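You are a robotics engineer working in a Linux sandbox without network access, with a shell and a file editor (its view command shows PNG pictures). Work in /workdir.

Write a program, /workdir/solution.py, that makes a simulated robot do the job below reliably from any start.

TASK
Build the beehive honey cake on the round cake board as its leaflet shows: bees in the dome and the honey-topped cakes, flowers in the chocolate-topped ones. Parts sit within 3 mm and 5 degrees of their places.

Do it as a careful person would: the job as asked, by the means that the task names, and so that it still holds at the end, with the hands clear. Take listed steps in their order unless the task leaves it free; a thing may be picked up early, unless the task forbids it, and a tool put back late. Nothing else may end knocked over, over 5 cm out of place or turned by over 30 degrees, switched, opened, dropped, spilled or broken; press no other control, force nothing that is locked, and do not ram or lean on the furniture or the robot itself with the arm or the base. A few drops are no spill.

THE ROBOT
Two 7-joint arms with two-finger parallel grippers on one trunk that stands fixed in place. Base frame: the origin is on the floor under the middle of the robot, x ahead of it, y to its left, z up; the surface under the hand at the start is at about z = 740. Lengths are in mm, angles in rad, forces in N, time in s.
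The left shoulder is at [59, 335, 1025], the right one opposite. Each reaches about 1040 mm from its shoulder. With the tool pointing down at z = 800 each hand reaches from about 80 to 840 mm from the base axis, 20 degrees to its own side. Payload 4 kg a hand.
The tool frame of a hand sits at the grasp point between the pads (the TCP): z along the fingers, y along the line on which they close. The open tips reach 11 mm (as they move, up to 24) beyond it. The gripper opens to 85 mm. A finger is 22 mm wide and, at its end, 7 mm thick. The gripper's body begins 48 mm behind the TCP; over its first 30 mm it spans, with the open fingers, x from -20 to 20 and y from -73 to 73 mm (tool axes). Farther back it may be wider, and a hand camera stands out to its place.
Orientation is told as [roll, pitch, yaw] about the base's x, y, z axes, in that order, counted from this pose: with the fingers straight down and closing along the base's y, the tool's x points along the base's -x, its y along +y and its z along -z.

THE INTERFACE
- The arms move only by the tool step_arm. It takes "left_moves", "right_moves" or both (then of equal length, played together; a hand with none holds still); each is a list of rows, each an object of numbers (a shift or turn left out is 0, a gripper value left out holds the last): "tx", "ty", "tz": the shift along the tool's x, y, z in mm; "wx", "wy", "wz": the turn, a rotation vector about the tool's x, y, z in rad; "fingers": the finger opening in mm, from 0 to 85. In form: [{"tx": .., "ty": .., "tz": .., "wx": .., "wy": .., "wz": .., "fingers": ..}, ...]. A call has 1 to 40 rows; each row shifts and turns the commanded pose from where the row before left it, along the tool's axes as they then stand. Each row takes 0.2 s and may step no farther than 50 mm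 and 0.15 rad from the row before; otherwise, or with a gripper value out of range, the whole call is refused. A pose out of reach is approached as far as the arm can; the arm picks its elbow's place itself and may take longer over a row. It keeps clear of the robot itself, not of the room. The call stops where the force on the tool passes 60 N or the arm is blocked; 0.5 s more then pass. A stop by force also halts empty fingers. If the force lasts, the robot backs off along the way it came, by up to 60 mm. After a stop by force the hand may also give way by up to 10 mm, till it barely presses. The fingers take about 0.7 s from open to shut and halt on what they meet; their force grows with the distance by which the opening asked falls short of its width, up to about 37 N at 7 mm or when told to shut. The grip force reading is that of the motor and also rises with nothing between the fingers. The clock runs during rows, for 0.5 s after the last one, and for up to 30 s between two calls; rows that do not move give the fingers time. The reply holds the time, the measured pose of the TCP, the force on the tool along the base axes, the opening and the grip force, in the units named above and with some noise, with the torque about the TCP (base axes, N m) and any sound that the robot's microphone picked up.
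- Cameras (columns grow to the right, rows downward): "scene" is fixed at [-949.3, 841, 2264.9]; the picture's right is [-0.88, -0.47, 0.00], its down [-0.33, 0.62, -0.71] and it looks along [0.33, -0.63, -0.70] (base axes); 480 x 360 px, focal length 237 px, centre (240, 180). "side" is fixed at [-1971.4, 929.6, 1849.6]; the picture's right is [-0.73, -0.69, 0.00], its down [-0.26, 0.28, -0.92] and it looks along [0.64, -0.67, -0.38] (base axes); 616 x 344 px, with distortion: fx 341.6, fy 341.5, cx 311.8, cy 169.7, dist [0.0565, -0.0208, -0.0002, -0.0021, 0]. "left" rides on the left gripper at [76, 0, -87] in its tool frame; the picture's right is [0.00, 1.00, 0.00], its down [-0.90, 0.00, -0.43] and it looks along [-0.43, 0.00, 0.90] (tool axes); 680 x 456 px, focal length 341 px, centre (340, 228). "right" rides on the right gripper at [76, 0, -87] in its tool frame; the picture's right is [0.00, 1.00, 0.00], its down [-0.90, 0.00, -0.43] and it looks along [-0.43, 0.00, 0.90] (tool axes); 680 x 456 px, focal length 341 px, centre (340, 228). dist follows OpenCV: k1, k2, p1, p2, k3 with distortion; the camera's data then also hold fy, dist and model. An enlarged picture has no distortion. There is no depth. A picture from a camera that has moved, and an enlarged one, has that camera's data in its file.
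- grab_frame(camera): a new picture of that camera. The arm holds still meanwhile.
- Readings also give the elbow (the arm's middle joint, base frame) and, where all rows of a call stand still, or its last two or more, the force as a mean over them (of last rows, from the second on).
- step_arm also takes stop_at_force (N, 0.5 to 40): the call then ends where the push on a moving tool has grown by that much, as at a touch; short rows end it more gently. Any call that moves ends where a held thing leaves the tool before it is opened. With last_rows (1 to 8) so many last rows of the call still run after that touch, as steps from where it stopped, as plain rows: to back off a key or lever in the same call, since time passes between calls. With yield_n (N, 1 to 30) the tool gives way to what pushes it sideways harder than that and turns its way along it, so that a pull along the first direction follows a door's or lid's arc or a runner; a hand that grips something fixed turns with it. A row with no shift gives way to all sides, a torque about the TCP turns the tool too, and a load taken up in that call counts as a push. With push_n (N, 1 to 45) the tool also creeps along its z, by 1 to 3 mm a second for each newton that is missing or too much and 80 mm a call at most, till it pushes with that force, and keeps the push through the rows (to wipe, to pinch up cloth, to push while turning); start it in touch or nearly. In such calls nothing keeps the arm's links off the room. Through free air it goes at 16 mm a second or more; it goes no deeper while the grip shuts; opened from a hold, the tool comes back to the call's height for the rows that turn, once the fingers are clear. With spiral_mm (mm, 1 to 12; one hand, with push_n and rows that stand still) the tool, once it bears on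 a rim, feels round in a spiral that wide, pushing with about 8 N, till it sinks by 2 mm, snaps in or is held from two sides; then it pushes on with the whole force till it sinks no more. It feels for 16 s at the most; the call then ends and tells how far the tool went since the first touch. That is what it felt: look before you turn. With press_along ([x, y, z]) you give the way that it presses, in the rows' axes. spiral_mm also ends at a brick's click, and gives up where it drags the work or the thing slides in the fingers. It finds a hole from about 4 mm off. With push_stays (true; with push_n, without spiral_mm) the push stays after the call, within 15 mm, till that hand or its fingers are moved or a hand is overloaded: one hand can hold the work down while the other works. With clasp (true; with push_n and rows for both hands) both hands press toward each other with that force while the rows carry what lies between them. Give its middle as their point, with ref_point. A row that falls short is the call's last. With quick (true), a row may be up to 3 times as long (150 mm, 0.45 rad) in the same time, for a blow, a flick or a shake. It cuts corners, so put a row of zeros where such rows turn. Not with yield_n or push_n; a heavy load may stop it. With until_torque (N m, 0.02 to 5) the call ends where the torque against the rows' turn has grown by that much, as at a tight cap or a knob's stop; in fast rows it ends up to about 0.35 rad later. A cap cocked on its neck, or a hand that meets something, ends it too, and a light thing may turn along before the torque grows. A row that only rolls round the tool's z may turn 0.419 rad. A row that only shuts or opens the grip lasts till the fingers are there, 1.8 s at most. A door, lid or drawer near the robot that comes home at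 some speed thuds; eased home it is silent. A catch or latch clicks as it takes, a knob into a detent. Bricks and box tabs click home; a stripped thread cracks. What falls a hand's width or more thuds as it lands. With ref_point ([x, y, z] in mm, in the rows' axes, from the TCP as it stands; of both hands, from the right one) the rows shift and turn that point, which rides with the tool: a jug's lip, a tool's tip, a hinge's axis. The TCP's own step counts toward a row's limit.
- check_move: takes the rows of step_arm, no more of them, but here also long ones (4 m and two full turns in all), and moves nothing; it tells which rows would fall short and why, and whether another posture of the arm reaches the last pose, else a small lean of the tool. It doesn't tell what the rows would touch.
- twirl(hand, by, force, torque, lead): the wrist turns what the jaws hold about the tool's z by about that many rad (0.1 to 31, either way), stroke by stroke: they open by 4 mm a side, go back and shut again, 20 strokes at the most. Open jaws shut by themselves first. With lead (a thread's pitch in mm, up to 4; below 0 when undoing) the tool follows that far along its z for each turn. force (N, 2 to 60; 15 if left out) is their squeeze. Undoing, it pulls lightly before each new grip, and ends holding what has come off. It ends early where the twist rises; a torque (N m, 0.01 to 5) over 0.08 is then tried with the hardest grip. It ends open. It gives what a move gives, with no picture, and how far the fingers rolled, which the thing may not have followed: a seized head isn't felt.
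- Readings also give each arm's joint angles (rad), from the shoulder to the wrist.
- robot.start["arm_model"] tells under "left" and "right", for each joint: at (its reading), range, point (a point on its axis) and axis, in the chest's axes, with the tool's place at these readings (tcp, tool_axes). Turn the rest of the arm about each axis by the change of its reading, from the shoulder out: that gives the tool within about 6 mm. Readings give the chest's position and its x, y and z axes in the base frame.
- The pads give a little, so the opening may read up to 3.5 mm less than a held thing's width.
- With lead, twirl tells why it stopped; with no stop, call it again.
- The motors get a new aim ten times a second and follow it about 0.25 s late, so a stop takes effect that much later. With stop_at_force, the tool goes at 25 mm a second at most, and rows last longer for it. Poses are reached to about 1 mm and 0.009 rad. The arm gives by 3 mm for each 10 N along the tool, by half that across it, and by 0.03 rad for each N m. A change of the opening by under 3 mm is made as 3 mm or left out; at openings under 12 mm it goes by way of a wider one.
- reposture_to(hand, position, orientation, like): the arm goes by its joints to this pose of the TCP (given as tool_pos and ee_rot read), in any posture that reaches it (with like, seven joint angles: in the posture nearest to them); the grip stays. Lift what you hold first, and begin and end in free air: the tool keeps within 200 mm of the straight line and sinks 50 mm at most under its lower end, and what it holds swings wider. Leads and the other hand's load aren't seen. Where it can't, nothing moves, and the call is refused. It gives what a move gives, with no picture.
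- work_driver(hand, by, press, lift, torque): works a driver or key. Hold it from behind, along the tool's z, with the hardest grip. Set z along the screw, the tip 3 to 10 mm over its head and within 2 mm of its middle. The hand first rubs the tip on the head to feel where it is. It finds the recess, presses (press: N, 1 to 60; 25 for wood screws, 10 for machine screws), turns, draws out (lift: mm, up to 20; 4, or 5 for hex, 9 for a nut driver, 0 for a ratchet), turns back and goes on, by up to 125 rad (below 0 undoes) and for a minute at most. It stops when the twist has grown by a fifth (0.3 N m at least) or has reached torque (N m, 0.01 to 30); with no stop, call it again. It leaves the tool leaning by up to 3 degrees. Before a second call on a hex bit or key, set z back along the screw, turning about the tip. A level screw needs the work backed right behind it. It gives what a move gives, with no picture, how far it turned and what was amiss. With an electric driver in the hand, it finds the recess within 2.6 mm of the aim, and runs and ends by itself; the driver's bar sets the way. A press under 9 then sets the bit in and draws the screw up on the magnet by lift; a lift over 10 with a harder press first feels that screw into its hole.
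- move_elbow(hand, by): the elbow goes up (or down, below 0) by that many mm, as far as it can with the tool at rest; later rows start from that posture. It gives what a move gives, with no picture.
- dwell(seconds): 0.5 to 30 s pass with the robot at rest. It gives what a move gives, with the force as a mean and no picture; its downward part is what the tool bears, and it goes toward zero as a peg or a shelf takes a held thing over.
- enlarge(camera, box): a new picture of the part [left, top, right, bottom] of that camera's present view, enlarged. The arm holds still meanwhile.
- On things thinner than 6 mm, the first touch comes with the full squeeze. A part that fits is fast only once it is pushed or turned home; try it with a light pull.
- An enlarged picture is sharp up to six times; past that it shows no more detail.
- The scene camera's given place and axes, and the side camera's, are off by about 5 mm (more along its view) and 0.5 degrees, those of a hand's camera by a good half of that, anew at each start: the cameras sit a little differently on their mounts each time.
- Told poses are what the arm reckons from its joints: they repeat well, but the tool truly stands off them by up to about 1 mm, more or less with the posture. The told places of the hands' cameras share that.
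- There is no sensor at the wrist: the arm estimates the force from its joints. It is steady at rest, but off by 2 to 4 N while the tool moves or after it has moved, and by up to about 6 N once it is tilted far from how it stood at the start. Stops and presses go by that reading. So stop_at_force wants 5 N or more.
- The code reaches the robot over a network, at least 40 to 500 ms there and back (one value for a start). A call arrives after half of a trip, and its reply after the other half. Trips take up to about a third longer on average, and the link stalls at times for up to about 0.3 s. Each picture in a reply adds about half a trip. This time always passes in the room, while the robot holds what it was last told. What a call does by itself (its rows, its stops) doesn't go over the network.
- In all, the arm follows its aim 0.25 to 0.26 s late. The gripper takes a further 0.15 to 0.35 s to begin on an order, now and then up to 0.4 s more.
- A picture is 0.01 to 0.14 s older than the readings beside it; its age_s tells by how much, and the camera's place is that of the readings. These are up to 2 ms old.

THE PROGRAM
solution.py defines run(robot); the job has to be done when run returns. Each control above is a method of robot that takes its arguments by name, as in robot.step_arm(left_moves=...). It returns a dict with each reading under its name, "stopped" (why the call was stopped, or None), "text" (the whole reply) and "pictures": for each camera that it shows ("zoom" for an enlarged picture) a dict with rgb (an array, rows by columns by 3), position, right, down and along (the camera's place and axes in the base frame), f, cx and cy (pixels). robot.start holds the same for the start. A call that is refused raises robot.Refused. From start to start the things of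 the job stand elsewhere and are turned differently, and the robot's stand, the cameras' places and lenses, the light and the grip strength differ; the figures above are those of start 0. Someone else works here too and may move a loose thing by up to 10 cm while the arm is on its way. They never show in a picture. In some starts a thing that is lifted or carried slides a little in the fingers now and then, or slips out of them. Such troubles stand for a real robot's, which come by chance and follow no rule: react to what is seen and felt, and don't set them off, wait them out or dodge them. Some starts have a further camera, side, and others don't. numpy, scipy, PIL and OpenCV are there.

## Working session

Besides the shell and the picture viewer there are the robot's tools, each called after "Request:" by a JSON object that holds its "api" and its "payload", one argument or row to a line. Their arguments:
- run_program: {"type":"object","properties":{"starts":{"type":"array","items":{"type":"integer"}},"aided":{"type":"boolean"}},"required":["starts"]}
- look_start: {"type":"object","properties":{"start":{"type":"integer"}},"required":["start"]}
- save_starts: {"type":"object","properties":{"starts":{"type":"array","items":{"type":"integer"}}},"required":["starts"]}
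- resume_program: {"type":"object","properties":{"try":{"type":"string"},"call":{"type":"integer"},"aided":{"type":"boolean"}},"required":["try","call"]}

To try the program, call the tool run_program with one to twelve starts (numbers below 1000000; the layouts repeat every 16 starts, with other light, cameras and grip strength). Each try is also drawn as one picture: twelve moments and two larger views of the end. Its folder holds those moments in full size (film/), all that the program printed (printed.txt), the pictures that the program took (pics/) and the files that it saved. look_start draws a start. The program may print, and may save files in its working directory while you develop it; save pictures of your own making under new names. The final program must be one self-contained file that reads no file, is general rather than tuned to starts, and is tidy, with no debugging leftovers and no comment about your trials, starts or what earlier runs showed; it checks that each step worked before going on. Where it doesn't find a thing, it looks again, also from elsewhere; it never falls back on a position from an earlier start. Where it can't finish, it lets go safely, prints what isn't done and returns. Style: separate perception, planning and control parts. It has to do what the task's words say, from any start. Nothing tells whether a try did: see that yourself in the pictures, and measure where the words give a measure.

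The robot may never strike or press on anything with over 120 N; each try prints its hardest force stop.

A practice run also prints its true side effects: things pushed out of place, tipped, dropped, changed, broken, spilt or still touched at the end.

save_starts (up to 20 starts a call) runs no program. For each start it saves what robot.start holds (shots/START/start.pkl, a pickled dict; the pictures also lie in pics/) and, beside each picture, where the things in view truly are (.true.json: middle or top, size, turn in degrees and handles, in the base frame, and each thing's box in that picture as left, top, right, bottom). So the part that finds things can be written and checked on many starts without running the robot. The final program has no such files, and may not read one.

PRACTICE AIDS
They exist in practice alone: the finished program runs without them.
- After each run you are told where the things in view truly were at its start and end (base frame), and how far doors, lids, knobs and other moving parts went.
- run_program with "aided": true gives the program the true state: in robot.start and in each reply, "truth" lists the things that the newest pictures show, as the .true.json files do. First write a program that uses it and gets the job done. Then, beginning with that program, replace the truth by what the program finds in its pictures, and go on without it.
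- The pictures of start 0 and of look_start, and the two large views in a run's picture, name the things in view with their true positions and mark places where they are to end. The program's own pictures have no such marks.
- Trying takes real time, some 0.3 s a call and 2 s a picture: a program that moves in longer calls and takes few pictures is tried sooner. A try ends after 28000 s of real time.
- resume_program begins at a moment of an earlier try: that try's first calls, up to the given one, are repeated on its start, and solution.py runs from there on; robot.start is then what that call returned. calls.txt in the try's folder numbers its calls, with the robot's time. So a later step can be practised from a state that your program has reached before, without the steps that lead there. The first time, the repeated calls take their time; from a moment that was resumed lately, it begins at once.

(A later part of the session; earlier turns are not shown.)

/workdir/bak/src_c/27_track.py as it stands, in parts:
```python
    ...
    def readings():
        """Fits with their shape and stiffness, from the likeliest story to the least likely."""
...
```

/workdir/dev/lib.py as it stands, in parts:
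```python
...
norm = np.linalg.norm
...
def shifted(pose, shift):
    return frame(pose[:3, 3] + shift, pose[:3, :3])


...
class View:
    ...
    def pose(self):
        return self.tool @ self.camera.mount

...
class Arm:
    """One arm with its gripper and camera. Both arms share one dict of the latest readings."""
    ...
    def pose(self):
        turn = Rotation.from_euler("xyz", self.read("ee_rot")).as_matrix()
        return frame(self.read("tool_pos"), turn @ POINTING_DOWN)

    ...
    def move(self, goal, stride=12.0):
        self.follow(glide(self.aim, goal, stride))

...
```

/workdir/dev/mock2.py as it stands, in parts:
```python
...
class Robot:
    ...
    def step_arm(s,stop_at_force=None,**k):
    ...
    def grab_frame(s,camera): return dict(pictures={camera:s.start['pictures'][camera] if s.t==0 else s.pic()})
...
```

```bash
cd /workdir && ls && cat dev/x_p2.py | tail -120 && cat build.py
```

```text
bak
build.py
dev
old
pics
runs
shots
solution.py
src
start0
tools_overview.py
view
def run(robot):
    side='left';w=44.;g=w-4.4;e=.02
    mv=lambda rows:robot.step_arm(**{side+'_moves':rows})
    still=lambda *gs:[{'fingers':x} for x in gs]
    moving=lambda *gs:[{'fingers':x,'tz':e*(-1)**i} for i,x in enumerate(gs+gs[-1:]*(len(gs)%2))]
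    PR=dict(A=still(g+6.1,g+3.05,g),G=moving(g,g),H=still(w+.5)+moving(g-2.2,g+.9),I=still(w+.5)+moving(g-2.2,g-2.2,g+.9),
            K=still(w+.5,g-2.2,g+.9),J=moving(*[w+4-.7*i for i in range(13)]))
    for name,rows in PR.items():
        o=[];bad=0
        for rep in range(14):
            for _ in range(2):
                if not mv(still(w+8))['stopped']: break
            R=[mv(rows),mv([{}])];F=[r[side+'_grip_force'] for r in R];S=['!' if r['stopped'] else '' for r in R]
            ev=max(F)>6 or any(S);bad+=ev
            o.append('%.1f/%.0f%s>%.1f%s'%(R[0][side+'_finger_gap'],F[0],S[0],F[1],S[1]) if ev else '%.1f'%F[1])
        print(name,bad,'gap',R[1][side+'_finger_gap'],' '.join(o),flush=True)
import glob,sys
src=''.join(open(f).read() for f in sorted(glob.glob('/workdir/src/*.py')))
open('/workdir/dev/lib.py','w').write(src.rstrip()+'\n')
if len(sys.argv)>1:
    extra=''.join('\n\n'+open(f).read() for f in sys.argv[1:] if f!='final')
    open('/workdir/solution.py','w').write(src.rstrip()+'\n'+extra)
```

```bash
cd /workdir && cat src/40_control.py && cat src/10_kit.py
```

```text
# ======================================================================================
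# Control
# ======================================================================================

TOUCH = 7.0                  # force at which a careful move stops
LEAST_GRIP = 0.5             # grip force below which nothing is between the fingers
SPREAD = 4.0                 # how far the fingers open beyond the width of a hole that they hold
LAST_STEPS = np.array([6.1, 3.05, 0])    # the fingers make no shorter ones


class Mishap(Exception):
    """Something did not go as planned; the job looks again and plans anew."""


class Lost(Mishap):
    """A thing isn't where it was believed to be, and is marked to be searched for."""

    def __init__(self, thing):
        super().__init__(f"the {thing.kind.name} isn't where it was")
        thing.lost = True


class Arm:
    """One arm with its gripper and camera. Both arms share one dict of the latest readings."""

    def __init__(self, robot, side, readings):
        self.robot, self.side, self.readings = robot, side, readings
        chest = frame(readings["chest position"], np.array(readings["chest axes"]).T)
        self.linkage = Linkage(readings["arm_model"][side], chest)
        self.home = self.linkage.forward(self.linkage.home)[0]
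        self.aim = self.pose
        self.camera = Camera(robot.grab_frame(camera=side)["pictures"][side], self.pose)

    def read(self, name):
        return np.array(self.readings[f"{self.side}_{name}"], float)

    @property
    def pose(self):
        turn = Rotation.from_euler("xyz", self.read("ee_rot")).as_matrix()
        return frame(self.read("tool_pos"), turn @ POINTING_DOWN)

    @property
    def joints(self):
        return self.read("joint angles")

    @property
    def gap(self):
        return float(self.read("finger_gap"))

    @property
    def pinching(self):
        return self.read("grip_force") > LEAST_GRIP

    @property
    def at_home(self):
        return norm(self.aim[:3, 3] - self.home[:3, 3]) < 20

    def call(self, control, **arguments):
        try:
            reply = getattr(self.robot, control)(**arguments)
        except self.robot.Refused as refusal:
            self.aim = self.pose
            raise Mishap(f"a move was refused: {refusal}") from refusal
        self.readings.update(reply)
        if reply["stopped"] or "commanded pose is now" in reply["text"]:
            self.aim = self.pose
            raise Mishap((reply["stopped"] or "the arm fell short").split(";")[0])

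    def follow(self, poses, gap=None, **options):
        """Moves through the poses, one a row, and lets the arm come to rest. Rows are relative,
        so the aim is then drawn half way to where the arm is; the next move makes up for that."""
        rows = []
        for pose in poses:
            step, self.aim = inv(self.aim) @ pose, pose
            rows.append(dict(zip(("tx", "ty", "tz", "wx", "wy", "wz"),
                                 map(float, (*step[:3, 3], *spin_vector(step))))))
        rows += [{}, {}]
        if gap is not None:
            rows[0]["fingers"] = float(min(gap, FULL_GAP))
        for first in range(0, len(rows), 40):
            self.call("step_arm", **{f"{self.side}_moves": rows[first:first + 40]}, **options)
        self.aim = shifted(self.aim, self.offset(self.aim) / 2)

    def offset(self, goal):
        """How the fingertips stand off their place at that pose."""
        return apply(self.pose, fingertip(0) * Z) - apply(goal, fingertip(0) * Z)

    def move(self, goal, stride=12.0):
        self.follow(glide(self.aim, goal, stride))

    def align(self, goal, within):
        """Creeps up to a pose nearby until the fingertips are that close to it sideways."""
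        for _ in range(3):
            if (norm(self.offset(goal)[:2]) > within or abs(self.offset(goal)[2]) > 2
                    or norm(spin_vector(inv(goal) @ self.aim)) > 0.01):
                self.move(goal)

    def lower_to(self, z):
        """Goes straight down, the last stretch slowly, and stops at any touch."""
        goal = shifted(self.aim, (z - self.aim[2, 3]) * Z)
        near = shifted(goal, min(6, self.aim[2, 3] - z) * Z)
        self.follow(glide(self.aim, near, 3.5) + glide(near, goal, 2.1), stop_at_force=TOUCH)

    def rise(self, height):
        near = shifted(self.aim, 8 * Z)
        self.follow(glide(self.aim, near, 4.1) + glide(near, shifted(self.aim, height * Z), 15))

    def set_gap(self, *gaps):
        """Goes through these openings, and to the last one again if the call is cut short."""
        rows = [{"fingers": float(np.clip(gap, 0, FULL_GAP))} for gap in gaps]
        for asked in (rows, rows[-1:]):
            with suppress(Mishap):
                return self.call("step_arm", **{f"{self.side}_moves": asked})

    def spread(self, width):
        """Opens in short steps, so as to meet the wall of a hole gently, and presses on it."""
        self.set_gap(*(width + SPREAD - LAST_STEPS))

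    def pinch(self, gaps, force):
        """Closes in short steps to one of these openings after another, until the grip has
        that force. Tells whether something is held."""
        for gap in gaps:
            self.set_gap(*(gap + LAST_STEPS))
            if self.read("grip_force") > force:
                break
        return self.pinching

    def go_home(self):
        """Goes by the joints to the resting posture; the hand has to be in free air."""
        if abs(self.joints - self.linkage.home).max() > 0.3 or not self.at_home:
            angles = Rotation.from_matrix(self.home[:3, :3] @ POINTING_DOWN).as_euler("xyz")
            self.call("reposture_to", hand=self.side, position=self.home[:3, 3].tolist(),
                      orientation=angles.tolist(), like=self.linkage.home.tolist())
            self.aim = self.home

    def look(self, points=None, margin=12.0):
        """A new view: the whole picture, or the part that shows these points."""
        if points is None:
            picture = self.robot.grab_frame(camera=self.side)["pictures"][self.side]
        else:
            box = self.camera.box_around(self.pose, points, margin)
            picture = self.robot.enlarge(camera=self.side, box=box)["pictures"]["zoom"]
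        return View(picture, self.camera, self.pose, self.gap)

    def look_at_pads(self):
        return [self.look(apply(self.pose, pad.vertices), 5) for pad in pad_shape(self.gap).pieces]


# ======================================================================================
# The kit: shapes of the parts, the board, the rack and the hand
# ======================================================================================

TABLE = 740.0
BOARD_HEIGHT, POCKET_CIRCLE, POCKET_DEPTH = 26, 91, 6
RACK_HEIGHT, RACK_HOLES = 24, np.outer(np.arange(-3, 4), 45 * X)

# Tones of a picture in which outlines are sought; ANY stands for a step of any colour.
BRIGHT, ORANGE, PURPLE, WARM, ANY = range(5)

Outline = namedtuple("Outline", "points tangents falling tones")


class Piece:
    """A convex, one-coloured piece of a shape. Its tone is above (sign 1) or below
    (sign -1) that of what surrounds it. A flat piece faces up. Pieces that blend show no
    outline against one another."""

    def __init__(self, vertices, tone=None, sign=1, samples=40, blends=False):
        self.vertices, self.tone, self.sign, self.samples = vertices, tone, sign, samples
        self.centre, self.blends = vertices.mean(0), blends
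        self.flat = np.ptp(vertices[:, 2]) < 1e-6
        if not self.flat:
            self.faces = np.unique(ConvexHull(vertices).equations.round(4), axis=0)

    def outline(self, eye):
        along = unit(self.centre - eye)
        across = unit(np.cross(along, np.eye(3)[np.argmin(abs(along))]))
        rays = self.vertices - eye
        image = rays @ np.c_[across, np.cross(along, across)] / (rays @ along)[:, None]
        hull = cv2.convexHull(np.float32(1000 * image), returnPoints=False).ravel()
        loop = np.r_[hull, hull[0]]
        run = np.r_[0, np.cumsum(norm(np.diff(image[loop], axis=0), axis=1))]
        at = np.interp((np.arange(self.samples) + 0.5) / self.samples * run[-1],
                       run, np.arange(len(loop)))
        first, second = (self.vertices[loop[at.astype(int) + i]] for i in (0, 1))
        points = first + (at % 1)[:, None] * (second - first)
        return Outline(points, unit(second - first), self.sign * unit(points - self.centre),
                       np.full(self.samples, self.tone))

    def hides(self, points, eye):
        """Which of the points have this piece between them and the eye."""
        start = points @ self.faces[:, :3].T + self.faces[:, 3] + 0.15
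        slope = self.faces[:, :3] @ eye + self.faces[:, 3] + 0.15 - start
        crossing = -start / np.where(slope == 0, 1e-9, slope)
        enter = np.where(slope < 0, crossing, 0).max(1)
        leave = np.where(slope >= 0, crossing, 1).min(1)
        return np.maximum(enter, 0) < np.minimum(leave, 1)


class Shape:
    WAYS = unit(np.vstack([Z, -Z, *(heading(around(24)) + rise * Z
                                    for rise in (-1.7, -0.6, 0, 0.6, 1.7))]))

    def __init__(self, *pieces):
        self.pieces = pieces
        self.cloud = cloud = np.vstack([piece.vertices for piece in pieces])
        self.reach = norm(cloud, axis=1).max()
        self.extents = (self.WAYS @ cloud.T).max(1)
        self.hull = Piece(cloud[np.unique(np.argmax(self.WAYS @ cloud.T, axis=1))])
        self.squash = np.eye(4)

    def pinched(self, tool, share):
        """The shape as a hand at that pose in its frame narrows it, to that share of its width."""
        shape = copy.copy(self)
        shape.squash = tool @ np.diag([1, share, 1, 1]) @ inv(tool)
        return shape

    def distance(self, pose, points):
        """How far points lie outside the shape's hull."""
        return (apply(inv(pose), points) @ self.WAYS.T - self.extents).max(-1)

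    def outline(self, pose, eye):
        """The outlines seen from the eye, in the base frame."""
        pose = pose @ self.squash
        eye = apply(inv(pose), eye)
        drawn = [piece for piece in self.pieces if piece.tone is not None]
        points, tangents, falling, tones = map(
            np.concatenate, zip(*(piece.outline(eye) for piece in drawn)))
        counts = [piece.samples for piece in drawn]
        owners = np.repeat([-1 if piece.flat else self.pieces.index(piece) for piece in drawn],
                           counts)
        seen = np.repeat([not piece.flat or unit(eye - piece.centre)[2] > 0.3
                          for piece in drawn], counts)
        beyond = points + np.repeat([[piece.blends] for piece in drawn], counts, 0) * (points - eye)
        for index, piece in enumerate(self.pieces):
            others = seen & (owners >= 0) & (owners != index)
            if not piece.flat and others.any():
                seen[others] = ~piece.hides((beyond if piece.blends else points)[others], eye)
        turn = pose[:3, :3].T
        return Outline(apply(pose, points[seen]), tangents[seen] @ turn, falling[seen] @ turn,
                       tones[seen])


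def lathe(*profile, sides=72):
    """Vertices of a solid of revolution from its (radius, z) profile."""
    return np.vstack([radius * heading(around(sides)) + z * Z for radius, z in profile])


def hexagon(*profile):
    """Vertices of a six-sided solid with flats facing x, from its (apothem, z) profile."""
    return np.vstack([apothem / np.cos(TAU / 12) * heading(around(6) + TAU / 12) + z * Z
                      for apothem, z in profile])


def ellipsoid(radius, half_length, start=-1.0, end=1.0):
    """Vertices of the slice of an ellipsoid round z between two shares of its half length."""
    low, high = np.arcsin([start, end])
    latitudes = np.linspace(low, high, 2 + int((high - low) / 0.35))
    return lathe(*zip(radius * np.cos(latitudes), half_length * np.sin(latitudes)), sides=18)


def rests(height, yaws=(0.0,), lie=np.eye(3)):
    """Poses in which a thing rests on a surface, with its origin at that height."""
    return [frame(height * Z, spin(yaw * Z) @ lie) for yaw in yaws]


@dataclass(eq=False)
class Kind:
    """A sort of thing. Cakes have their origin under their middle, toppers in their head,
    the board and the rack in the middle of their top."""
    name: str
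    shape: Shape
    radius: float
    height: float            # of the top over the origin
    cue: Piece               # its rough outline from above, as it rests on a surface
    rests: list
    count: int = 1
    folds: int = 0           # its symmetry about z; 0 if it is round
    bore: float = 0.0        # radius of a ring's hole
    tip: float = 0.0         # depth of a topper's point under the origin
    seat: float = 0.0        # height of a topper's origin over the mouth of its hole
    waist: float = 0.0       # height at which a cake is gripped
    bite: float = 5.5        # how far the pads reach below the point that they grip
    squeezes: tuple = (4.4, 6, 7.5)   # how far under its width the fingers close, tried in turn

    @property
    def middle(self):
        return (0 if self.tip else self.height / 2) * Z

    @property
    def grip(self):
        """The least force that holds it safely."""
        return 0.7 if self.tip else 1.1

    @property
    def held_inside(self):
        """Whether it is a ring too wide for the fingers to span."""
        return self.radius > 40

    @property
    def tumbles(self):
        """Whether it is a cake small enough to fall on its side or its head."""
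        return not self.tip and self.radius < 25

    @property
    def shows_yaw(self):
        """Whether its outline tells how it is turned."""
        return bool(self.folds and not self.bore)

    @property
    def yaws(self):
        """The turns about z that leave it looking the same."""
        return around(self.folds or 24)


def deviation(kind, pose, wanted):
    """How far (mm) and by what angle a part's pose is off another, given its symmetry."""
    local = inv(wanted) @ pose
    twist = wrap(yaw_of(local), TAU / kind.folds) if kind.folds else 0.0
    return norm(apply(local, kind.middle) - kind.middle), np.hypot(tilt_of(local), twist)


def within(limits, kind, pose, wanted):
    return np.less(deviation(kind, pose, wanted), limits).all()


def upended(kind, pose):
    """The pose of a cake with its top and its bottom exchanged."""
    return pose @ frame(kind.height * Z, spin(TAU / 2 * Y))


def layer(name, radius, bore=0.0, folds=0):
    pieces = [Piece(lathe((radius - 1.05, 14.35), (radius - 2.4, 16)), BRIGHT, samples=60),
              Piece(lathe((radius - 1, 0), (radius, 2), (radius, 12.5), sides=24))]
    if bore:
        pieces.append(Piece(lathe((bore - 0.12, 15.8)), BRIGHT, -1, 60))
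    return Kind(name, Shape(*pieces), radius, 16, Piece(lathe((radius - 1, 15)), BRIGHT, 1, 120),
                rests(0), folds=folds, bore=bore, waist=8, squeezes=(5.7, 7.2, 8.5))


def dome():
    arc = np.linspace(0, 1.32, 9)
    skin = lathe((19.3, 0), (20, 2), *zip(20 * np.cos(arc), 8 + 14.15 * np.sin(arc)), sides=48)
    shape = Shape(Piece(skin, ANY, samples=60), Piece(lathe((4.15, 21.7)), BRIGHT, -1, 16),
                  Piece(lathe((2.73, 20.1)), BRIGHT, -1, 16))
    return Kind("dome", shape, 20, 22, Piece(lathe((20.5, 10)), ORANGE, 1, 60), rests(0),
                waist=5.5, bite=3.5, squeezes=(4, 5.5, 7))


def comb(name, tone):
    shape = Shape(Piece(hexagon((21.66, 29), (21.66, 30.65), (20.35, 32)), tone, samples=72),
                  Piece(hexagon((21.6, 0), (21.6, 28)), ANY, samples=48, blends=True),
                  Piece(hexagon((3.95, 31.8)), BRIGHT, -1, 18))
    return Kind(name, shape, 22, 32, Piece(lathe((23, 30)), tone, 1, 60),
                rests(0, around(36)[:6]), count=3, folds=6, waist=19, bite=10)


def stick(top, tip):
    return Piece(lathe((2, top), (2, 1.5 - tip), (0.8, -tip), sides=16), ANY, samples=44)


def bee():
    lengthwise = spin(TAU / 4 * Y).T
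    borders = np.array([-11.45, -9.3, -7.6, -2.93, -0.4, 2.26, 4.7, 8.83, 11.45]) / 11.45
    pieces = [Piece(ellipsoid(6.92, 11.45, start, end) @ lengthwise,
                    *((BRIGHT, -1) if i % 2 else (ORANGE, 1)), samples=14)
              for i, (start, end) in enumerate(zip(borders, borders[1:]))]
    wing = apply(frame((-1.75, 3.65, 8.1), spin(-0.254 * Z) @ spin(0.27 * Y) @ spin(0.574 * X)),
                 ellipsoid(1, 1) * (6.12, 3.33, 0.7))
    pieces += [Piece(wing * (1, side, 1), ANY, samples=36) for side in (1, -1)]
    lying = [pose for side in (1, -1) for pose in rests(7, around(16), spin(side * TAU / 4 * X))]
    return Kind("sugar bee", Shape(*pieces, stick(-6, 23.8)), 11.5, 10.5,
                Piece(lathe((8.5, 8)), ORANGE), lying + rests(24, around(12)),
                count=4, folds=1, tip=24, seat=6, squeezes=np.arange(0.1, 3.3, 0.3))


def flower():
    petal = apply(frame(6.82 * X, spin(-0.2 * Y)), ellipsoid(1, 1) * (5.12, 4.54, 2.44))
    pieces = [Piece(petal @ spin(yaw * Z), ANY, samples=26, blends=True) for yaw in around(5)]
    pieces += [Piece(ellipsoid(3.52, 2.35) + 1.93 * Z, ORANGE, samples=20),
               Piece(lathe((7.7, -1.5), (7.7, -8.66), (5, -10.5), sides=24), ANY, samples=36)]
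    lying = [pose for roll in (0, TAU / 10)
             for pose in rests(10, around(16), spin(72 * DEGREE * Y) @ spin(roll * Z))]
    return Kind("sugar flower", Shape(*pieces, stick(-10, 27.7)), 11.2, 4,
                Piece(lathe((10, 27.5)), PURPLE), rests(27.7, around(20)[:4]) + lying,
                count=3, folds=5, tip=27.7, seat=10, bite=6.5, squeezes=np.arange(0.35, 3.3, 0.3))


def board():
    rim = lathe((125.1, -BOARD_HEIGHT), (126.1, -24), (126.1, -1), (125.1, 0), sides=120)
    shape = Shape(Piece(rim, WARM, samples=90), Piece(lathe((60.2, -0.6)), BRIGHT, -1, 72),
                  *(Piece(hexagon((23.3, -1.2)) + POCKET_CIRCLE * way, BRIGHT, -1, 36)
                    for way in heading(around(6))))
    return Kind("board", shape, 126, 0, Piece(lathe((128, 20)), WARM, 1, 160),
                rests(BOARD_HEIGHT, np.arange(-120, -60, 3) * DEGREE), folds=6)


def rack():
    sides = (-155, 155), (-19, 19)
    shape = Shape(Piece(corners(*sides, (0,)), ORANGE, samples=90),
                  Piece(corners(*sides, (-RACK_HEIGHT, 0))),
                  *(Piece(lathe((2.4, 0), sides=16) + hole, BRIGHT, -1, 12) for hole in RACK_HOLES))
    return Kind("rack", shape, 155, 0, Piece(corners(*sides, (RACK_HEIGHT,)), ORANGE, 1, 160),
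                rests(RACK_HEIGHT, np.arange(-4, 5) * DEGREE), folds=2)


DOORWAY = layer("doorway layer", 58, 30, folds=1)
LAYERS = [DOORWAY, layer("widest plain layer", 55, 27), layer("wide layer", 50, 23),
          layer("medium layer", 44, 19), layer("narrow layer", 37, 14), layer("solid layer", 29)]
HONEY, CHOCOLATE = comb("honey-topped cake", ORANGE), comb("chocolate-topped cake", PURPLE)
DOME, BEE, FLOWER, BOARD, RACK = dome(), bee(), flower(), board(), rack()
PARTS = [*LAYERS, HONEY, CHOCOLATE, DOME, BEE, FLOWER]
KINDS = [BOARD, RACK, *PARTS]


@dataclass(eq=False)
class Thing:
    kind: Kind
    pose: np.ndarray
    base: "Thing" = None     # what it was put on or into; None on the table
    studied: bool = False    # whether its doorway was seen since it last moved
    lost: bool = False       # whether it has to be searched for

    @property
    def position(self):
        return self.pose[:3, 3]

    @property
    def hull(self):
        return apply(self.pose, self.kind.shape.hull.vertices)

    @property
    def footprint(self):
        """Points close together all round each of its pieces, as seen from above."""
        clouds = [apply(self.pose, piece.vertices) for piece in self.kind.shape.pieces]
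        loops = [cloud[cv2.convexHull(np.float32(cloud[:, :2]), returnPoints=False).ravel()]
                 for cloud in clouds]
        return np.vstack([np.vstack(np.linspace(loop, np.roll(loop, 1, 0), 24)) for loop in loops])

    @property
    def top(self):
        return apply(self.pose, self.kind.height * Z)

    @property
    def floor(self):
        """The height of what it rests on."""
        return TABLE if self.base is None else self.base.top[2]

    @property
    def in_hole(self):
        """Whether it is a topper that sits in the hole of a cake."""
        return bool(self.kind.tip and self.base and tilt_of(self.pose) < 0.2
                    and norm(self.position - self.base.top - self.kind.seat * Z) < 4)

    def hides(self, points, eye):
        back = inv(self.pose)
        return self.kind.shape.hull.hides(apply(back, points), apply(back, eye))

    def disown(self, points):
        """Those of the measured points that are too far off to lie on it."""
        return points[self.kind.shape.distance(self.pose, points) > 14]


@dataclass(eq=False)
class Place:
    """Where the leaflet wants a part, in the board's frame, and the part chosen for it."""
    kind: Kind
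    point: np.ndarray
    below: "Place" = None
    part: Thing = None


def leaflet():
    """All places in the leaflet's order: the hive from the bottom up, the honey-topped cakes,
    the chocolate-topped ones, the bees and the flowers. All parts are turned like the board."""
    def atop(place, kind):
        return Place(kind, place.point + (place.kind.height + kind.seat) * Z, place)

    hive = [Place(DOORWAY, -POCKET_DEPTH * Z)]
    for kind in (*LAYERS[1:], DOME):
        hive.append(atop(hive[-1], kind))
    honeys, chocolates = ([Place(kind, POCKET_CIRCLE * heading(angle * DEGREE) - POCKET_DEPTH * Z)
                           for angle in angles]
                          for kind, angles in ((HONEY, (120, 0, 240)), (CHOCOLATE, (60, 180, 300))))
    return [*hive, *honeys, *chocolates, *(atop(cake, BEE) for cake in (hive[-1], *honeys)),
            *(atop(cake, FLOWER) for cake in chocolates)]
```

```bash
cd /workdir && cat src/44_hands.py && cat dev/x_rel.py
```

```text
class Hands:
    """Both arms in the world that they know. One works while the other rests at its side."""

    def __init__(self, robot):
        readings = dict(robot.start)
        self.arms = [Arm(robot, side, readings) for side in ("right", "left")]
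        self.world = World()
        self.active = self.arms[0]
        self.load = self.grasp = None        # what the active arm holds, and how
        self.way_out = None                  # the height at which it is clear of the parts again

    def travel(self, arm, goal, gap=None):
        if arm is not self.active:
            self.park()
            self.active = arm
        if self.load:
            balls = laden_balls(self.load.kind, self.grasp)
        else:
            balls = np.vstack([hand_balls(arm.gap), hand_balls(arm.gap if gap is None else gap)])
        found = route(self.world, arm.linkage, arm.joints, arm.aim, goal, balls, [self.load])
        if not found:
            raise Mishap("the arm has no free way")
        arm.follow(found[0], gap)
        if gap is not None and abs(arm.gap - min(gap, FULL_GAP)) > 3:
            arm.set_gap(gap)

    def park(self):
        arm = self.active
        if not arm.at_home:
            try:
                self.travel(arm, arm.home)
            except Mishap:
                back = unit(arm.home[:3, 3] - arm.aim[:3, 3]) * (100, 100, 0)
                arm.move(shifted(arm.aim, back + (arm.home[2, 3] - arm.aim[2, 3]) * Z))
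        arm.go_home()

    def back_off(self):
        """Comes straight up from among the parts."""
        arm = self.active
        if self.way_out is not None and self.way_out > arm.aim[2, 3] + 8:
            arm.rise(self.way_out - arm.aim[2, 3])
        self.way_out = None

    def go_and_look(self, target, eyes, points=None, margin=12.0):
        """A view of the target from one of the eyes, the earlier ones preferred."""
        options = [(cost + (arm is not self.active), tool, arm) for arm in self.arms
                   for cost, tool in viewpoints(self.world, arm, target, eyes)]
        for _, tool, arm in sorted(options, key=lambda option: option[0]):
            if route(self.world, arm.linkage, arm.joints, arm.aim, tool, hand_balls(arm.gap)):
                self.travel(arm, tool)
                return arm.look(points, margin)
        if not options or self.active.at_home:
            raise Mishap("there is no place to look from")
        self.park()
        return self.go_and_look(target, eyes, points, margin)

    def measure(self, view, thing, earlier=()):
        """Brings a thing's pose up to date from a view. Tells whether the view shows it."""
        fit = track(view, thing, self.world.things, earlier)
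        if fit:
            self.world.correct(thing, fit.pose)
        return fit is not None

    def take(self, part, step):
        """Comes down on the part, looking twice on the way, grips it and lifts it."""
        arm, grasp, planned = step.arm, step.grasp, part.pose
        tool, views = planned @ grasp.tool, []
        self.travel(arm, shifted(tool, HOVER * Z), grasp.loose)
        self.way_out = arm.aim[2, 3]
        clear = part.hull[:, 2].max() + 6 - pad_bottom(tool, grasp.width)
        for _ in range(2):
            view = arm.look(part.hull, 16)
            if not self.measure(view, part, views):
                raise Lost(part)
            views.append(view.screened(part, self.world.things))
            shift, turn = part.position - planned[:3, 3], spin_vector(part.pose @ inv(planned))
            if norm(shift) > 8 or norm(turn) > 0.3:
                raise Mishap("it lies otherwise than it seemed")
            tool = frame(planned[:3, 3] + shift * (1, 1, 0),
                         spin(turn * Z) @ planned[:3, :3]) @ grasp.tool
            arm.align(shifted(tool, clear * Z), 1.5 if len(views) == 1 else 0.8)
        arm.lower_to(tool[2, 3])
        if part.kind.held_inside:
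            arm.spread(grasp.width)
        elif not arm.pinch(grasp.width - np.array(part.kind.squeezes), part.kind.grip):
            arm.set_gap(grasp.loose)
            raise Lost(part)
        held = inv(arm.pose) @ part.pose
        held[1, 3] = (inv(tool) @ part.pose)[1, 3]
        self.load, self.grasp = part, grasp._replace(tool=inv(held))
        part.base, part.studied = None, False
        self.back_off()
        if part.kind.held_inside or not arm.pinching:
            self.check_load(arm.look(self.load_hull()))

    def load_hull(self):
        return apply(self.active.pose @ inv(self.grasp.tool), self.load.kind.shape.hull.vertices)

    def check_load(self, view):
        """Measures how the part sits in the fingers, where it may have slid."""
        part = self.load
        fit = track_held(view, part.kind, inv(self.grasp.tool))
        if not fit:
            if self.active.pinching or part.kind.held_inside:
                self.lay_down()
            else:
                self.let_go()
            raise Lost(part)
        part.pose, self.grasp = view.tool @ fit.pose, self.grasp._replace(tool=inv(fit.pose))

    def let_go(self):
        self.load.pose, self.load = self.active.pose @ inv(self.grasp.tool), None
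        self.active.set_gap(self.grasp.loose)

    def put(self, step, limits):
        """Brings the held part over its site, looks at both twice, lowers it and lets go.
        It then has to be seen there, within the limits."""
        arm, part, site, pose = self.active, self.load, step.site, step.pose
        self.travel(arm, shifted(letting_go(site, pose, self.grasp), HOVER * Z))
        self.way_out, views, anchors = arm.aim[2, 3], [], site.anchors
        planned = {anchor: anchor.pose for anchor in anchors}
        for play in (1.5, 0.5):
            view = arm.look(np.vstack([self.load_hull(), *(anchor.hull for anchor in anchors)]), 8)
            self.check_load(view)
            anchor = next((anchor for anchor in anchors if self.measure(view, anchor, views)), None)
            if anchor:
                views.append(view.screened(anchor, map(copy.copy, self.world.besides(anchor))))
                anchors, moved = [anchor], anchor.pose @ inv(planned[anchor])
                turn = spin(yaw_of(moved) * (anchor.kind is BOARD) * Z)
                pose = frame(apply(moved, step.pose[:3, 3]), turn @ step.pose[:3, :3])
            elif anchors and not views:
                raise Lost(anchors[0])
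            for layer in site.anchors[1:]:
                if has_shifted(view, layer, self.world.things, 1.5 + play):
                    raise Lost(layer)
            clear = max(part.kind.tip - part.kind.seat, POCKET_DEPTH) + 4
            arm.align(shifted(pose @ self.grasp.tool, clear * Z), play)
        arm.lower_to(letting_go(site, pose, self.grasp)[2, 3])
        self.let_go()
        part.pose, part.base = pose, site.base
        self.back_off()
        view = arm.look(part.hull, 16)
        if (not self.measure(view, part) or not within(limits, part.kind, part.pose, pose)
                or shows_no_hole(view, part.kind, part.pose)):
            raise Lost(part)

    def lay_down(self):
        """Lays the held part on a free spot of the table, however it sits in the fingers."""
        arm, part, hull = self.active, self.load, self.load_hull()
        lowest = min(hull[:, 2].min(), pad_bottom(arm.pose, arm.gap)) - PAD_LIFT
        hovers = [shifted(arm.aim, spot - (*hull.mean(0)[:2], lowest - HOVER))
                  for spot in self.world.free_spots(part, 6)]
        down = arm.aim[2, 3] + TABLE - lowest
        for hover in sorted(hovers, key=arm.linkage.strain):
            with suppress(Mishap):
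                self.travel(arm, hover)
                break
        self.way_out, part.lost = arm.aim[2, 3], True
        for _ in range(2):
            with suppress(Mishap):
                arm.lower_to(down)
                break
        self.let_go()
        self.back_off()


PLAN=((-0.3,50),(-1.2,40),(0.5,40),(1.5,40))
def run(robot):
    a=Arm.__new__(Arm);a.robot,a.side,a.readings=robot,'right',dict(robot.start);a.aim=a.pose
    def truth():
        T=robot.grab_frame(camera='right')['truth'];T=T['things'] if isinstance(T,dict) else T
        return {u['name'][:6]:np.array(u['centre']) for u in T if u['name'][:6] in('medium','narrow','wide c')}
    home=a.aim.copy()
    def to(z): a.follow(glide(a.aim,shifted(home,(z-home[2,3])*Z),2.1))
    def kicked(*w):
        nonlocal T0
        T=truth();d={k:round(float(norm((T.get(k,0)-T0[k])[:2])),1) for k in T0};T0=T
        if d['medium']>2 or d['narrow']>3: print('KICK',*w,d,'stops',stops)
        return max(d.values())>6
    a.set_gap(68.3);to(843.9);a.set_gap(82);T0=truth();take=846.5
    for drop,count in PLAN:
        stops=0;F=[];D=[]
        for n in range(count):
            try:
                to(take);a.pinch([68.3],1);z=a.pose[2,3];to(take+4);to(z+drop);F.append(a.read('wrist_force')[2]);D.append(a.pose[2,3]-z)
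            except Mishap as m: stops+=1
            if kicked('held',drop,n): return
            a.set_gap(82)
            if kicked('released',drop,n,D[-1:]): return
        print(drop,'done; real drop %.1f+-%.1f'%(np.mean(D),np.std(D)),'stops',stops,'Fz %.1f'%np.mean(F),flush=True)
```

```bash
cd /workdir && cat > dev/x_p3.py <<'EOF'
def run(robot):
    side,w,g,names,N=CONF
    e=.02
    mv=lambda rows:robot.step_arm(**{side+'_moves':rows})
    still=lambda *gs:[{'fingers':x} for x in gs]
    moving=lambda *gs:[{'fingers':x,'tz':e*(-1)**i} for i,x in enumerate(gs+gs[-1:]*(len(gs)%2))]
    PR=dict(A=still(g+6.1,g+3.05,g),G=moving(g,g),S=still(g),T=still(w+1.5,g),H=still(w+.5)+moving(g-2.2,g+.9),I=still(w+.5)+moving(g-2.2,g-2.2,g+.9),
            K=still(w+.5,g-2.2,g+.9),J=moving(*[w+4-.7*i for i in range(13)]),U=still(w+1.5)+moving(g,g))
    for name in names:
        rows=PR[name]
        o=[];bad=0
        for rep in range(N):
            for _ in range(2):
                r0=mv(still(w+8))
                if not r0['stopped']: break
            R=[mv(rows),mv([{}])];F=[r[side+'_grip_force'] for r in R];S=['!' if r['stopped'] else '' for r in R]
            ev=max(F)>6 or any(S);bad+=ev
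            o.append('%.1f/%.0f%s>%.1f%s(%.1fs)'%(R[0][side+'_finger_gap'],F[0],S[0],F[1],S[1],R[0]['time']-r0['time']) if ev else '%.1f'%F[1])
        print(name,bad,'gap',R[1][side+'_finger_gap'],'t %.1f'%(R[0]['time']-r0['time']),' '.join(o),flush=True)
EOF
(echo "CONF=('left',44.,39.6,'GSTU',30)"; cat dev/x_p3.py) > solution.py
```

```text
(no output)
```

Request:
{"api": "resume_program", "payload": {
  "try": "043_start404",
  "call": 320
}}

```text
start 404: the program ran to its end; ended at 1077 s after 360 calls; force stops 0; side effects: hc comb4 broken; hc comb4 is still touched; picture: runs/050_start404/film.png
truly, at the start (base frame, mm): round cake board middle [605.0, 100.0, 753.0], turned -90.0 degrees; doorway cake layer middle [532.0, 479.0, 748.0], turned 60.0 degrees; widest plain cake layer middle [688.0, 300.0, 748.0], turned -93.0 degrees; wide cake layer middle [711.0, 455.0, 748.0], turned -84.0 degrees; medium cake layer middle [549.0, 309.0, 748.0], turned -109.0 degrees; narrow cake layer middle [768.0, -155.0, 748.0], turned -90.0 degrees; solid cake layer middle [871.0, -233.0, 748.0], turned -63.0 degrees; glazed cake dome middle [597.0, -383.0, 751.0], turned 80.0 degrees; honey-topped comb cake middle [663.0, -231.0, 756.0], turned -170.0 degrees; chocolate-topped comb cake middle [584.0, -88.0, 756.0], turned 159.0 degrees; honey-topped comb cake middle [758.0, -387.0, 756.0], turned -54.0 degrees; chocolate-topped comb cake middle [555.0, -202.0, 756.0], turned 112.0 degrees; honey-topped comb cake middle [671.0, -344.0, 756.0], turned -140.0 degrees; chocolate-topped comb cake middle [577.0, -278.0, 756.0], turned -178.0 degrees; sugar bee middle [384.0, -216.0, 747.0], turned 81.0 degrees; sugar flower middle [386.0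, 8.0, 756.0], turned -102.0 degrees
truly, at the end (base frame, mm): round cake board middle [576.0, 94.0, 753.0], turned -91.0 degrees; doorway cake layer middle [575.0, 94.0, 768.0], turned -91.0 degrees; widest plain cake layer middle [575.0, 94.0, 784.0], turned -123.0 degrees; wide cake layer middle [575.0, 94.0, 800.0], turned -130.0 degrees; medium cake layer middle [575.0, 95.0, 816.0], turned -140.0 degrees; narrow cake layer middle [576.0, 94.0, 832.0], turned -60.0 degrees; solid cake layer middle [576.0, 94.0, 848.0], turned 11.0 degrees; glazed cake dome middle [576.0, 95.0, 867.0], turned 51.0 degrees; honey-topped comb cake middle [656.0, 139.0, 776.0], turned 89.0 degrees; chocolate-topped comb cake middle [653.0, 48.0, 776.0], turned -151.0 degrees; honey-topped comb cake middle [497.0, 141.0, 776.0], turned -31.0 degrees; chocolate-topped comb cake middle [560.0, -205.0, 756.0], turned 112.0 degrees; honey-topped comb cake middle [574.0, 4.0, 776.0], turned 149.0 degrees; chocolate-topped comb cake middle [577.0, -278.0, 756.0], turned -178.0 degrees; sugar bee middle [384.0, -216.0, 747.0], turned 81.0 degrees; sugar flower middle [386.0, 8.0, 756.0], turned -102.0 degrees
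G 3 gap 40.0 t 1.5 4.7 2.3 4.0 3.7 4.4 4.4 2.6 2.8 3.7 4.0 2.1 2.4 39.6/1!>3.0(2.3s) 40.0/0!>1.9(2.2s) 1.9 1.4 1.2 2.2 2.3 2.1 40.5/0!>0.9(2.2s) 2.3 2.1 2.5 2.4 2.2 1.3 2.2 1.9 1.2
S 2 gap 40.5 t 1.5 1.4 0.4 1.7 1.3 1.2 1.5 2.9 2.0 2.4 1.7 40.0/0>1.3!(2.0s) 1.9 0.8 2.3 1.6 2.7 2.6 1.7 1.5 2.2 1.7 0.9 1.5 2.4 2.0 1.7 1.8 34.0/16>0.7!(1.5s) 1.8 2.3
T 2 gap 39.6 t 1.5 1.9 2.1 1.7 2.7 1.2 49.1/0!>1.5(2.4s) 2.8 1.3 3.1 1.4 2.9 2.0 1.9 2.4 1.4 2.3 1.4 2.3 1.2 2.5 2.2 1.7 2.1 0.9 1.6 1.9 44.0/1!>1.0(2.4s) 2.5 1.4 2.0
U 1 gap 40.5 t 1.5 2.3 1.5 2.4 2.1 1.0 1.6 2.1 42.3/1!>2.0(2.2s) 1.5 1.6 1.8 0.6 0.8 1.4 1.5 0.5 1.6 0.8 1.0 1.5 1.7 2.5 1.7 1.6 0.9 0.6 1.4 1.7 1.3 0.1
```

```bash
cd /workdir && (echo "CONF=('left',44.,39.6,'HI',60)"; cat dev/x_p3.py) > solution.py
```

```text
(no output)
```

Request:
{"api": "resume_program", "payload": {
  "try": "043_start404",
  "call": 320
}}

```text
start 404: the program ran to its end; ended at 1184 s after 360 calls; force stops 0; side effects: none; picture: runs/051_start404/film.png
truly, at the start (base frame, mm): round cake board middle [605.0, 100.0, 753.0], turned -90.0 degrees; doorway cake layer middle [532.0, 479.0, 748.0], turned 60.0 degrees; widest plain cake layer middle [688.0, 300.0, 748.0], turned -93.0 degrees; wide cake layer middle [711.0, 455.0, 748.0], turned -84.0 degrees; medium cake layer middle [549.0, 309.0, 748.0], turned -109.0 degrees; narrow cake layer middle [768.0, -155.0, 748.0], turned -90.0 degrees; solid cake layer middle [871.0, -233.0, 748.0], turned -63.0 degrees; glazed cake dome middle [597.0, -383.0, 751.0], turned 80.0 degrees; honey-topped comb cake middle [663.0, -231.0, 756.0], turned -170.0 degrees; chocolate-topped comb cake middle [584.0, -88.0, 756.0], turned 159.0 degrees; honey-topped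 comb cake middle [758.0, -387.0, 756.0], turned -54.0 degrees; chocolate-topped comb cake middle [555.0, -202.0, 756.0], turned 112.0 degrees; honey-topped comb cake middle [671.0, -344.0, 756.0], turned -140.0 degrees; chocolate-topped comb cake middle [577.0, -278.0, 756.0], turned -178.0 degrees; sugar bee middle [384.0, -216.0, 747.0], turned 81.0 degrees; sugar flower middle [386.0, 8.0, 756.0], turned -102.0 degrees
truly, at the end (base frame, mm): round cake board middle [576.0, 94.0, 753.0], turned -91.0 degrees; doorway cake layer middle [575.0, 94.0, 768.0], turned -91.0 degrees; widest plain cake layer middle [575.0, 94.0, 784.0], turned -123.0 degrees; wide cake layer middle [575.0, 94.0, 800.0], turned -130.0 degrees; medium cake layer middle [575.0, 95.0, 816.0], turned -140.0 degrees; narrow cake layer middle [576.0, 94.0, 832.0], turned -60.0 degrees; solid cake layer middle [576.0, 94.0, 848.0], turned 11.0 degrees; glazed cake dome middle [576.0, 95.0, 867.0], turned 51.0 degrees; honey-topped comb cake middle [656.0, 139.0, 776.0], turned 89.0 degrees; chocolate-topped comb cake middle [653.0, 48.0, 776.0], turned -151.0 degrees; honey-topped comb cake middle [497.0, 141.0, 776.0], turned -31.0 degrees; chocolate-topped comb cake middle [580.0, -219.0, 756.0], turned 105.0 degrees; honey-topped comb cake middle [574.0, 4.0, 776.0], turned 149.0 degrees; chocolate-topped comb cake middle [577.0, -278.0, 756.0], turned -178.0 degrees; sugar bee middle [384.0, -216.0, 747.0], turned 81.0 degrees; sugar flower middle [386.0, 8.0, 756.0], turned -102.0 degrees
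H 4 gap 41.7 t 2.4 2.2 42.3/3>0.6!(2.7s) 41.7/1>1.2!(2.6s) 2.3 41.7/2>0.2!(2.6s) 2.2 0.9 0.2 1.1 1.2 2.2 1.7 1.4 1.9 1.8 2.0 0.8 1.5 1.0 1.6 1.6 1.8 1.7 1.2 1.3 0.8 1.4 1.1 41.7/1>26.0(2.2s) 1.7 2.3 1.8 0.0 1.2 1.4 1.9 1.3 1.1 0.6 1.5 1.5 1.1 1.8 1.1 0.6 1.5 1.3 1.2 1.4 1.1 1.0 0.7 1.2 0.6 1.0 0.9 1.3 1.7 1.3 1.3
I 0 gap 40.5 t 2.4 0.1 0.1 0.2 0.0 0.0 0.0 0.1 0.1 0.1 0.1 0.1 0.2 0.2 0.0 0.1 0.0 0.0 0.1 0.1 0.1 0.1 0.1 0.1 0.1 0.1 0.0 0.0 0.1 0.1 0.2 0.0 0.0 0.1 0.0 0.1 0.3 0.0 0.1 0.2 0.1 0.0 0.0 0.1 0.0 0.1 0.0 0.1 0.1 0.1 0.1 0.0 0.0 0.2 0.1 0.0 0.0 0.0 0.1 0.1 0.0
```

```bash
cd /workdir && cat > dev/x_p4.py <<'EOF'
def run(robot):
    side,label,w,tests=CONF
    a=Arm.__new__(Arm);a.robot,a.side,a.readings=robot,side,dict(robot.start);a.aim=a.pose
    e=.02
    def mv(rows):
        r=robot.step_arm(**{side+'_moves':rows});a.readings.update(r)
        if r['stopped']: a.aim=a.pose
        return r
    def truth():
        T=robot.grab_frame(camera=side)['truth'];T=T['things'] if isinstance(T,dict) else T
        return min((np.array(u['centre']) for u in T if u['name'].startswith(label)),key=lambda c:norm(c-a.pose[:3,3]))
    still=lambda *gs:[{'fingers':x} for x in gs]
    moving=lambda *gs:[{'fingers':x,'tz':e*(-1)**i} for i,x in enumerate(gs+gs[-1:]*(len(gs)%2))]
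    mv(still(w+8))
    c0=truth();home=a.aim.copy();c=c0
    for name,N in tests:
        rows=eval(name);o=[];bad=0
        for rep in range(N):
            R=[mv(still(w+8)+rows+[{},{}])];r=R[0]
            ev=r[side+'_grip_force']>6 or bool(r['stopped']);bad+=ev
            o.append('%.1f/%.1f%s'%(r[side+'_finger_gap'],r[side+'_grip_force'],'!' if r['stopped'] else '') if ev or rep%8==7 else '.')
            if ev: mv(still(w+8));mv(still(w+8))
            if rep%8==7 or ev:
                if not ev:
                    r=mv([{'tz':-4},{'tz':-4},{'tz':-15},{'tx':25},{'tx':-25},{},{}])
                    c1=truth();o.append('[%s %s]'%(np.round(c1-c,1).tolist(),'!' if r['stopped'] else ''))
                    with suppress(Mishap): a.move(shifted(home,(c-c0)*(1,1,0)),4)
                    mv(still(w+8))
                c=truth()
                if norm(c-c0)>40 or abs(c[2]-c0[2])>2: print(name,'LOST',' '.join(o));return
                with suppress(Mishap): a.move(shifted(home,(c-c0)*(1,1,0)),4)
        print(name,'events',bad,'of',N,' '.join(o),flush=True)
EOF
echo "CONF=('left','choc',44.,[('still(44.5)+moving(37.4,37.4,40.5)',40),('still(44.5)+moving(36.5,36.5,39.6)',40)])" > dev/_conf.py; python3 build.py dev/_conf.py dev/x_p4.py
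```

```text
(no output)
```

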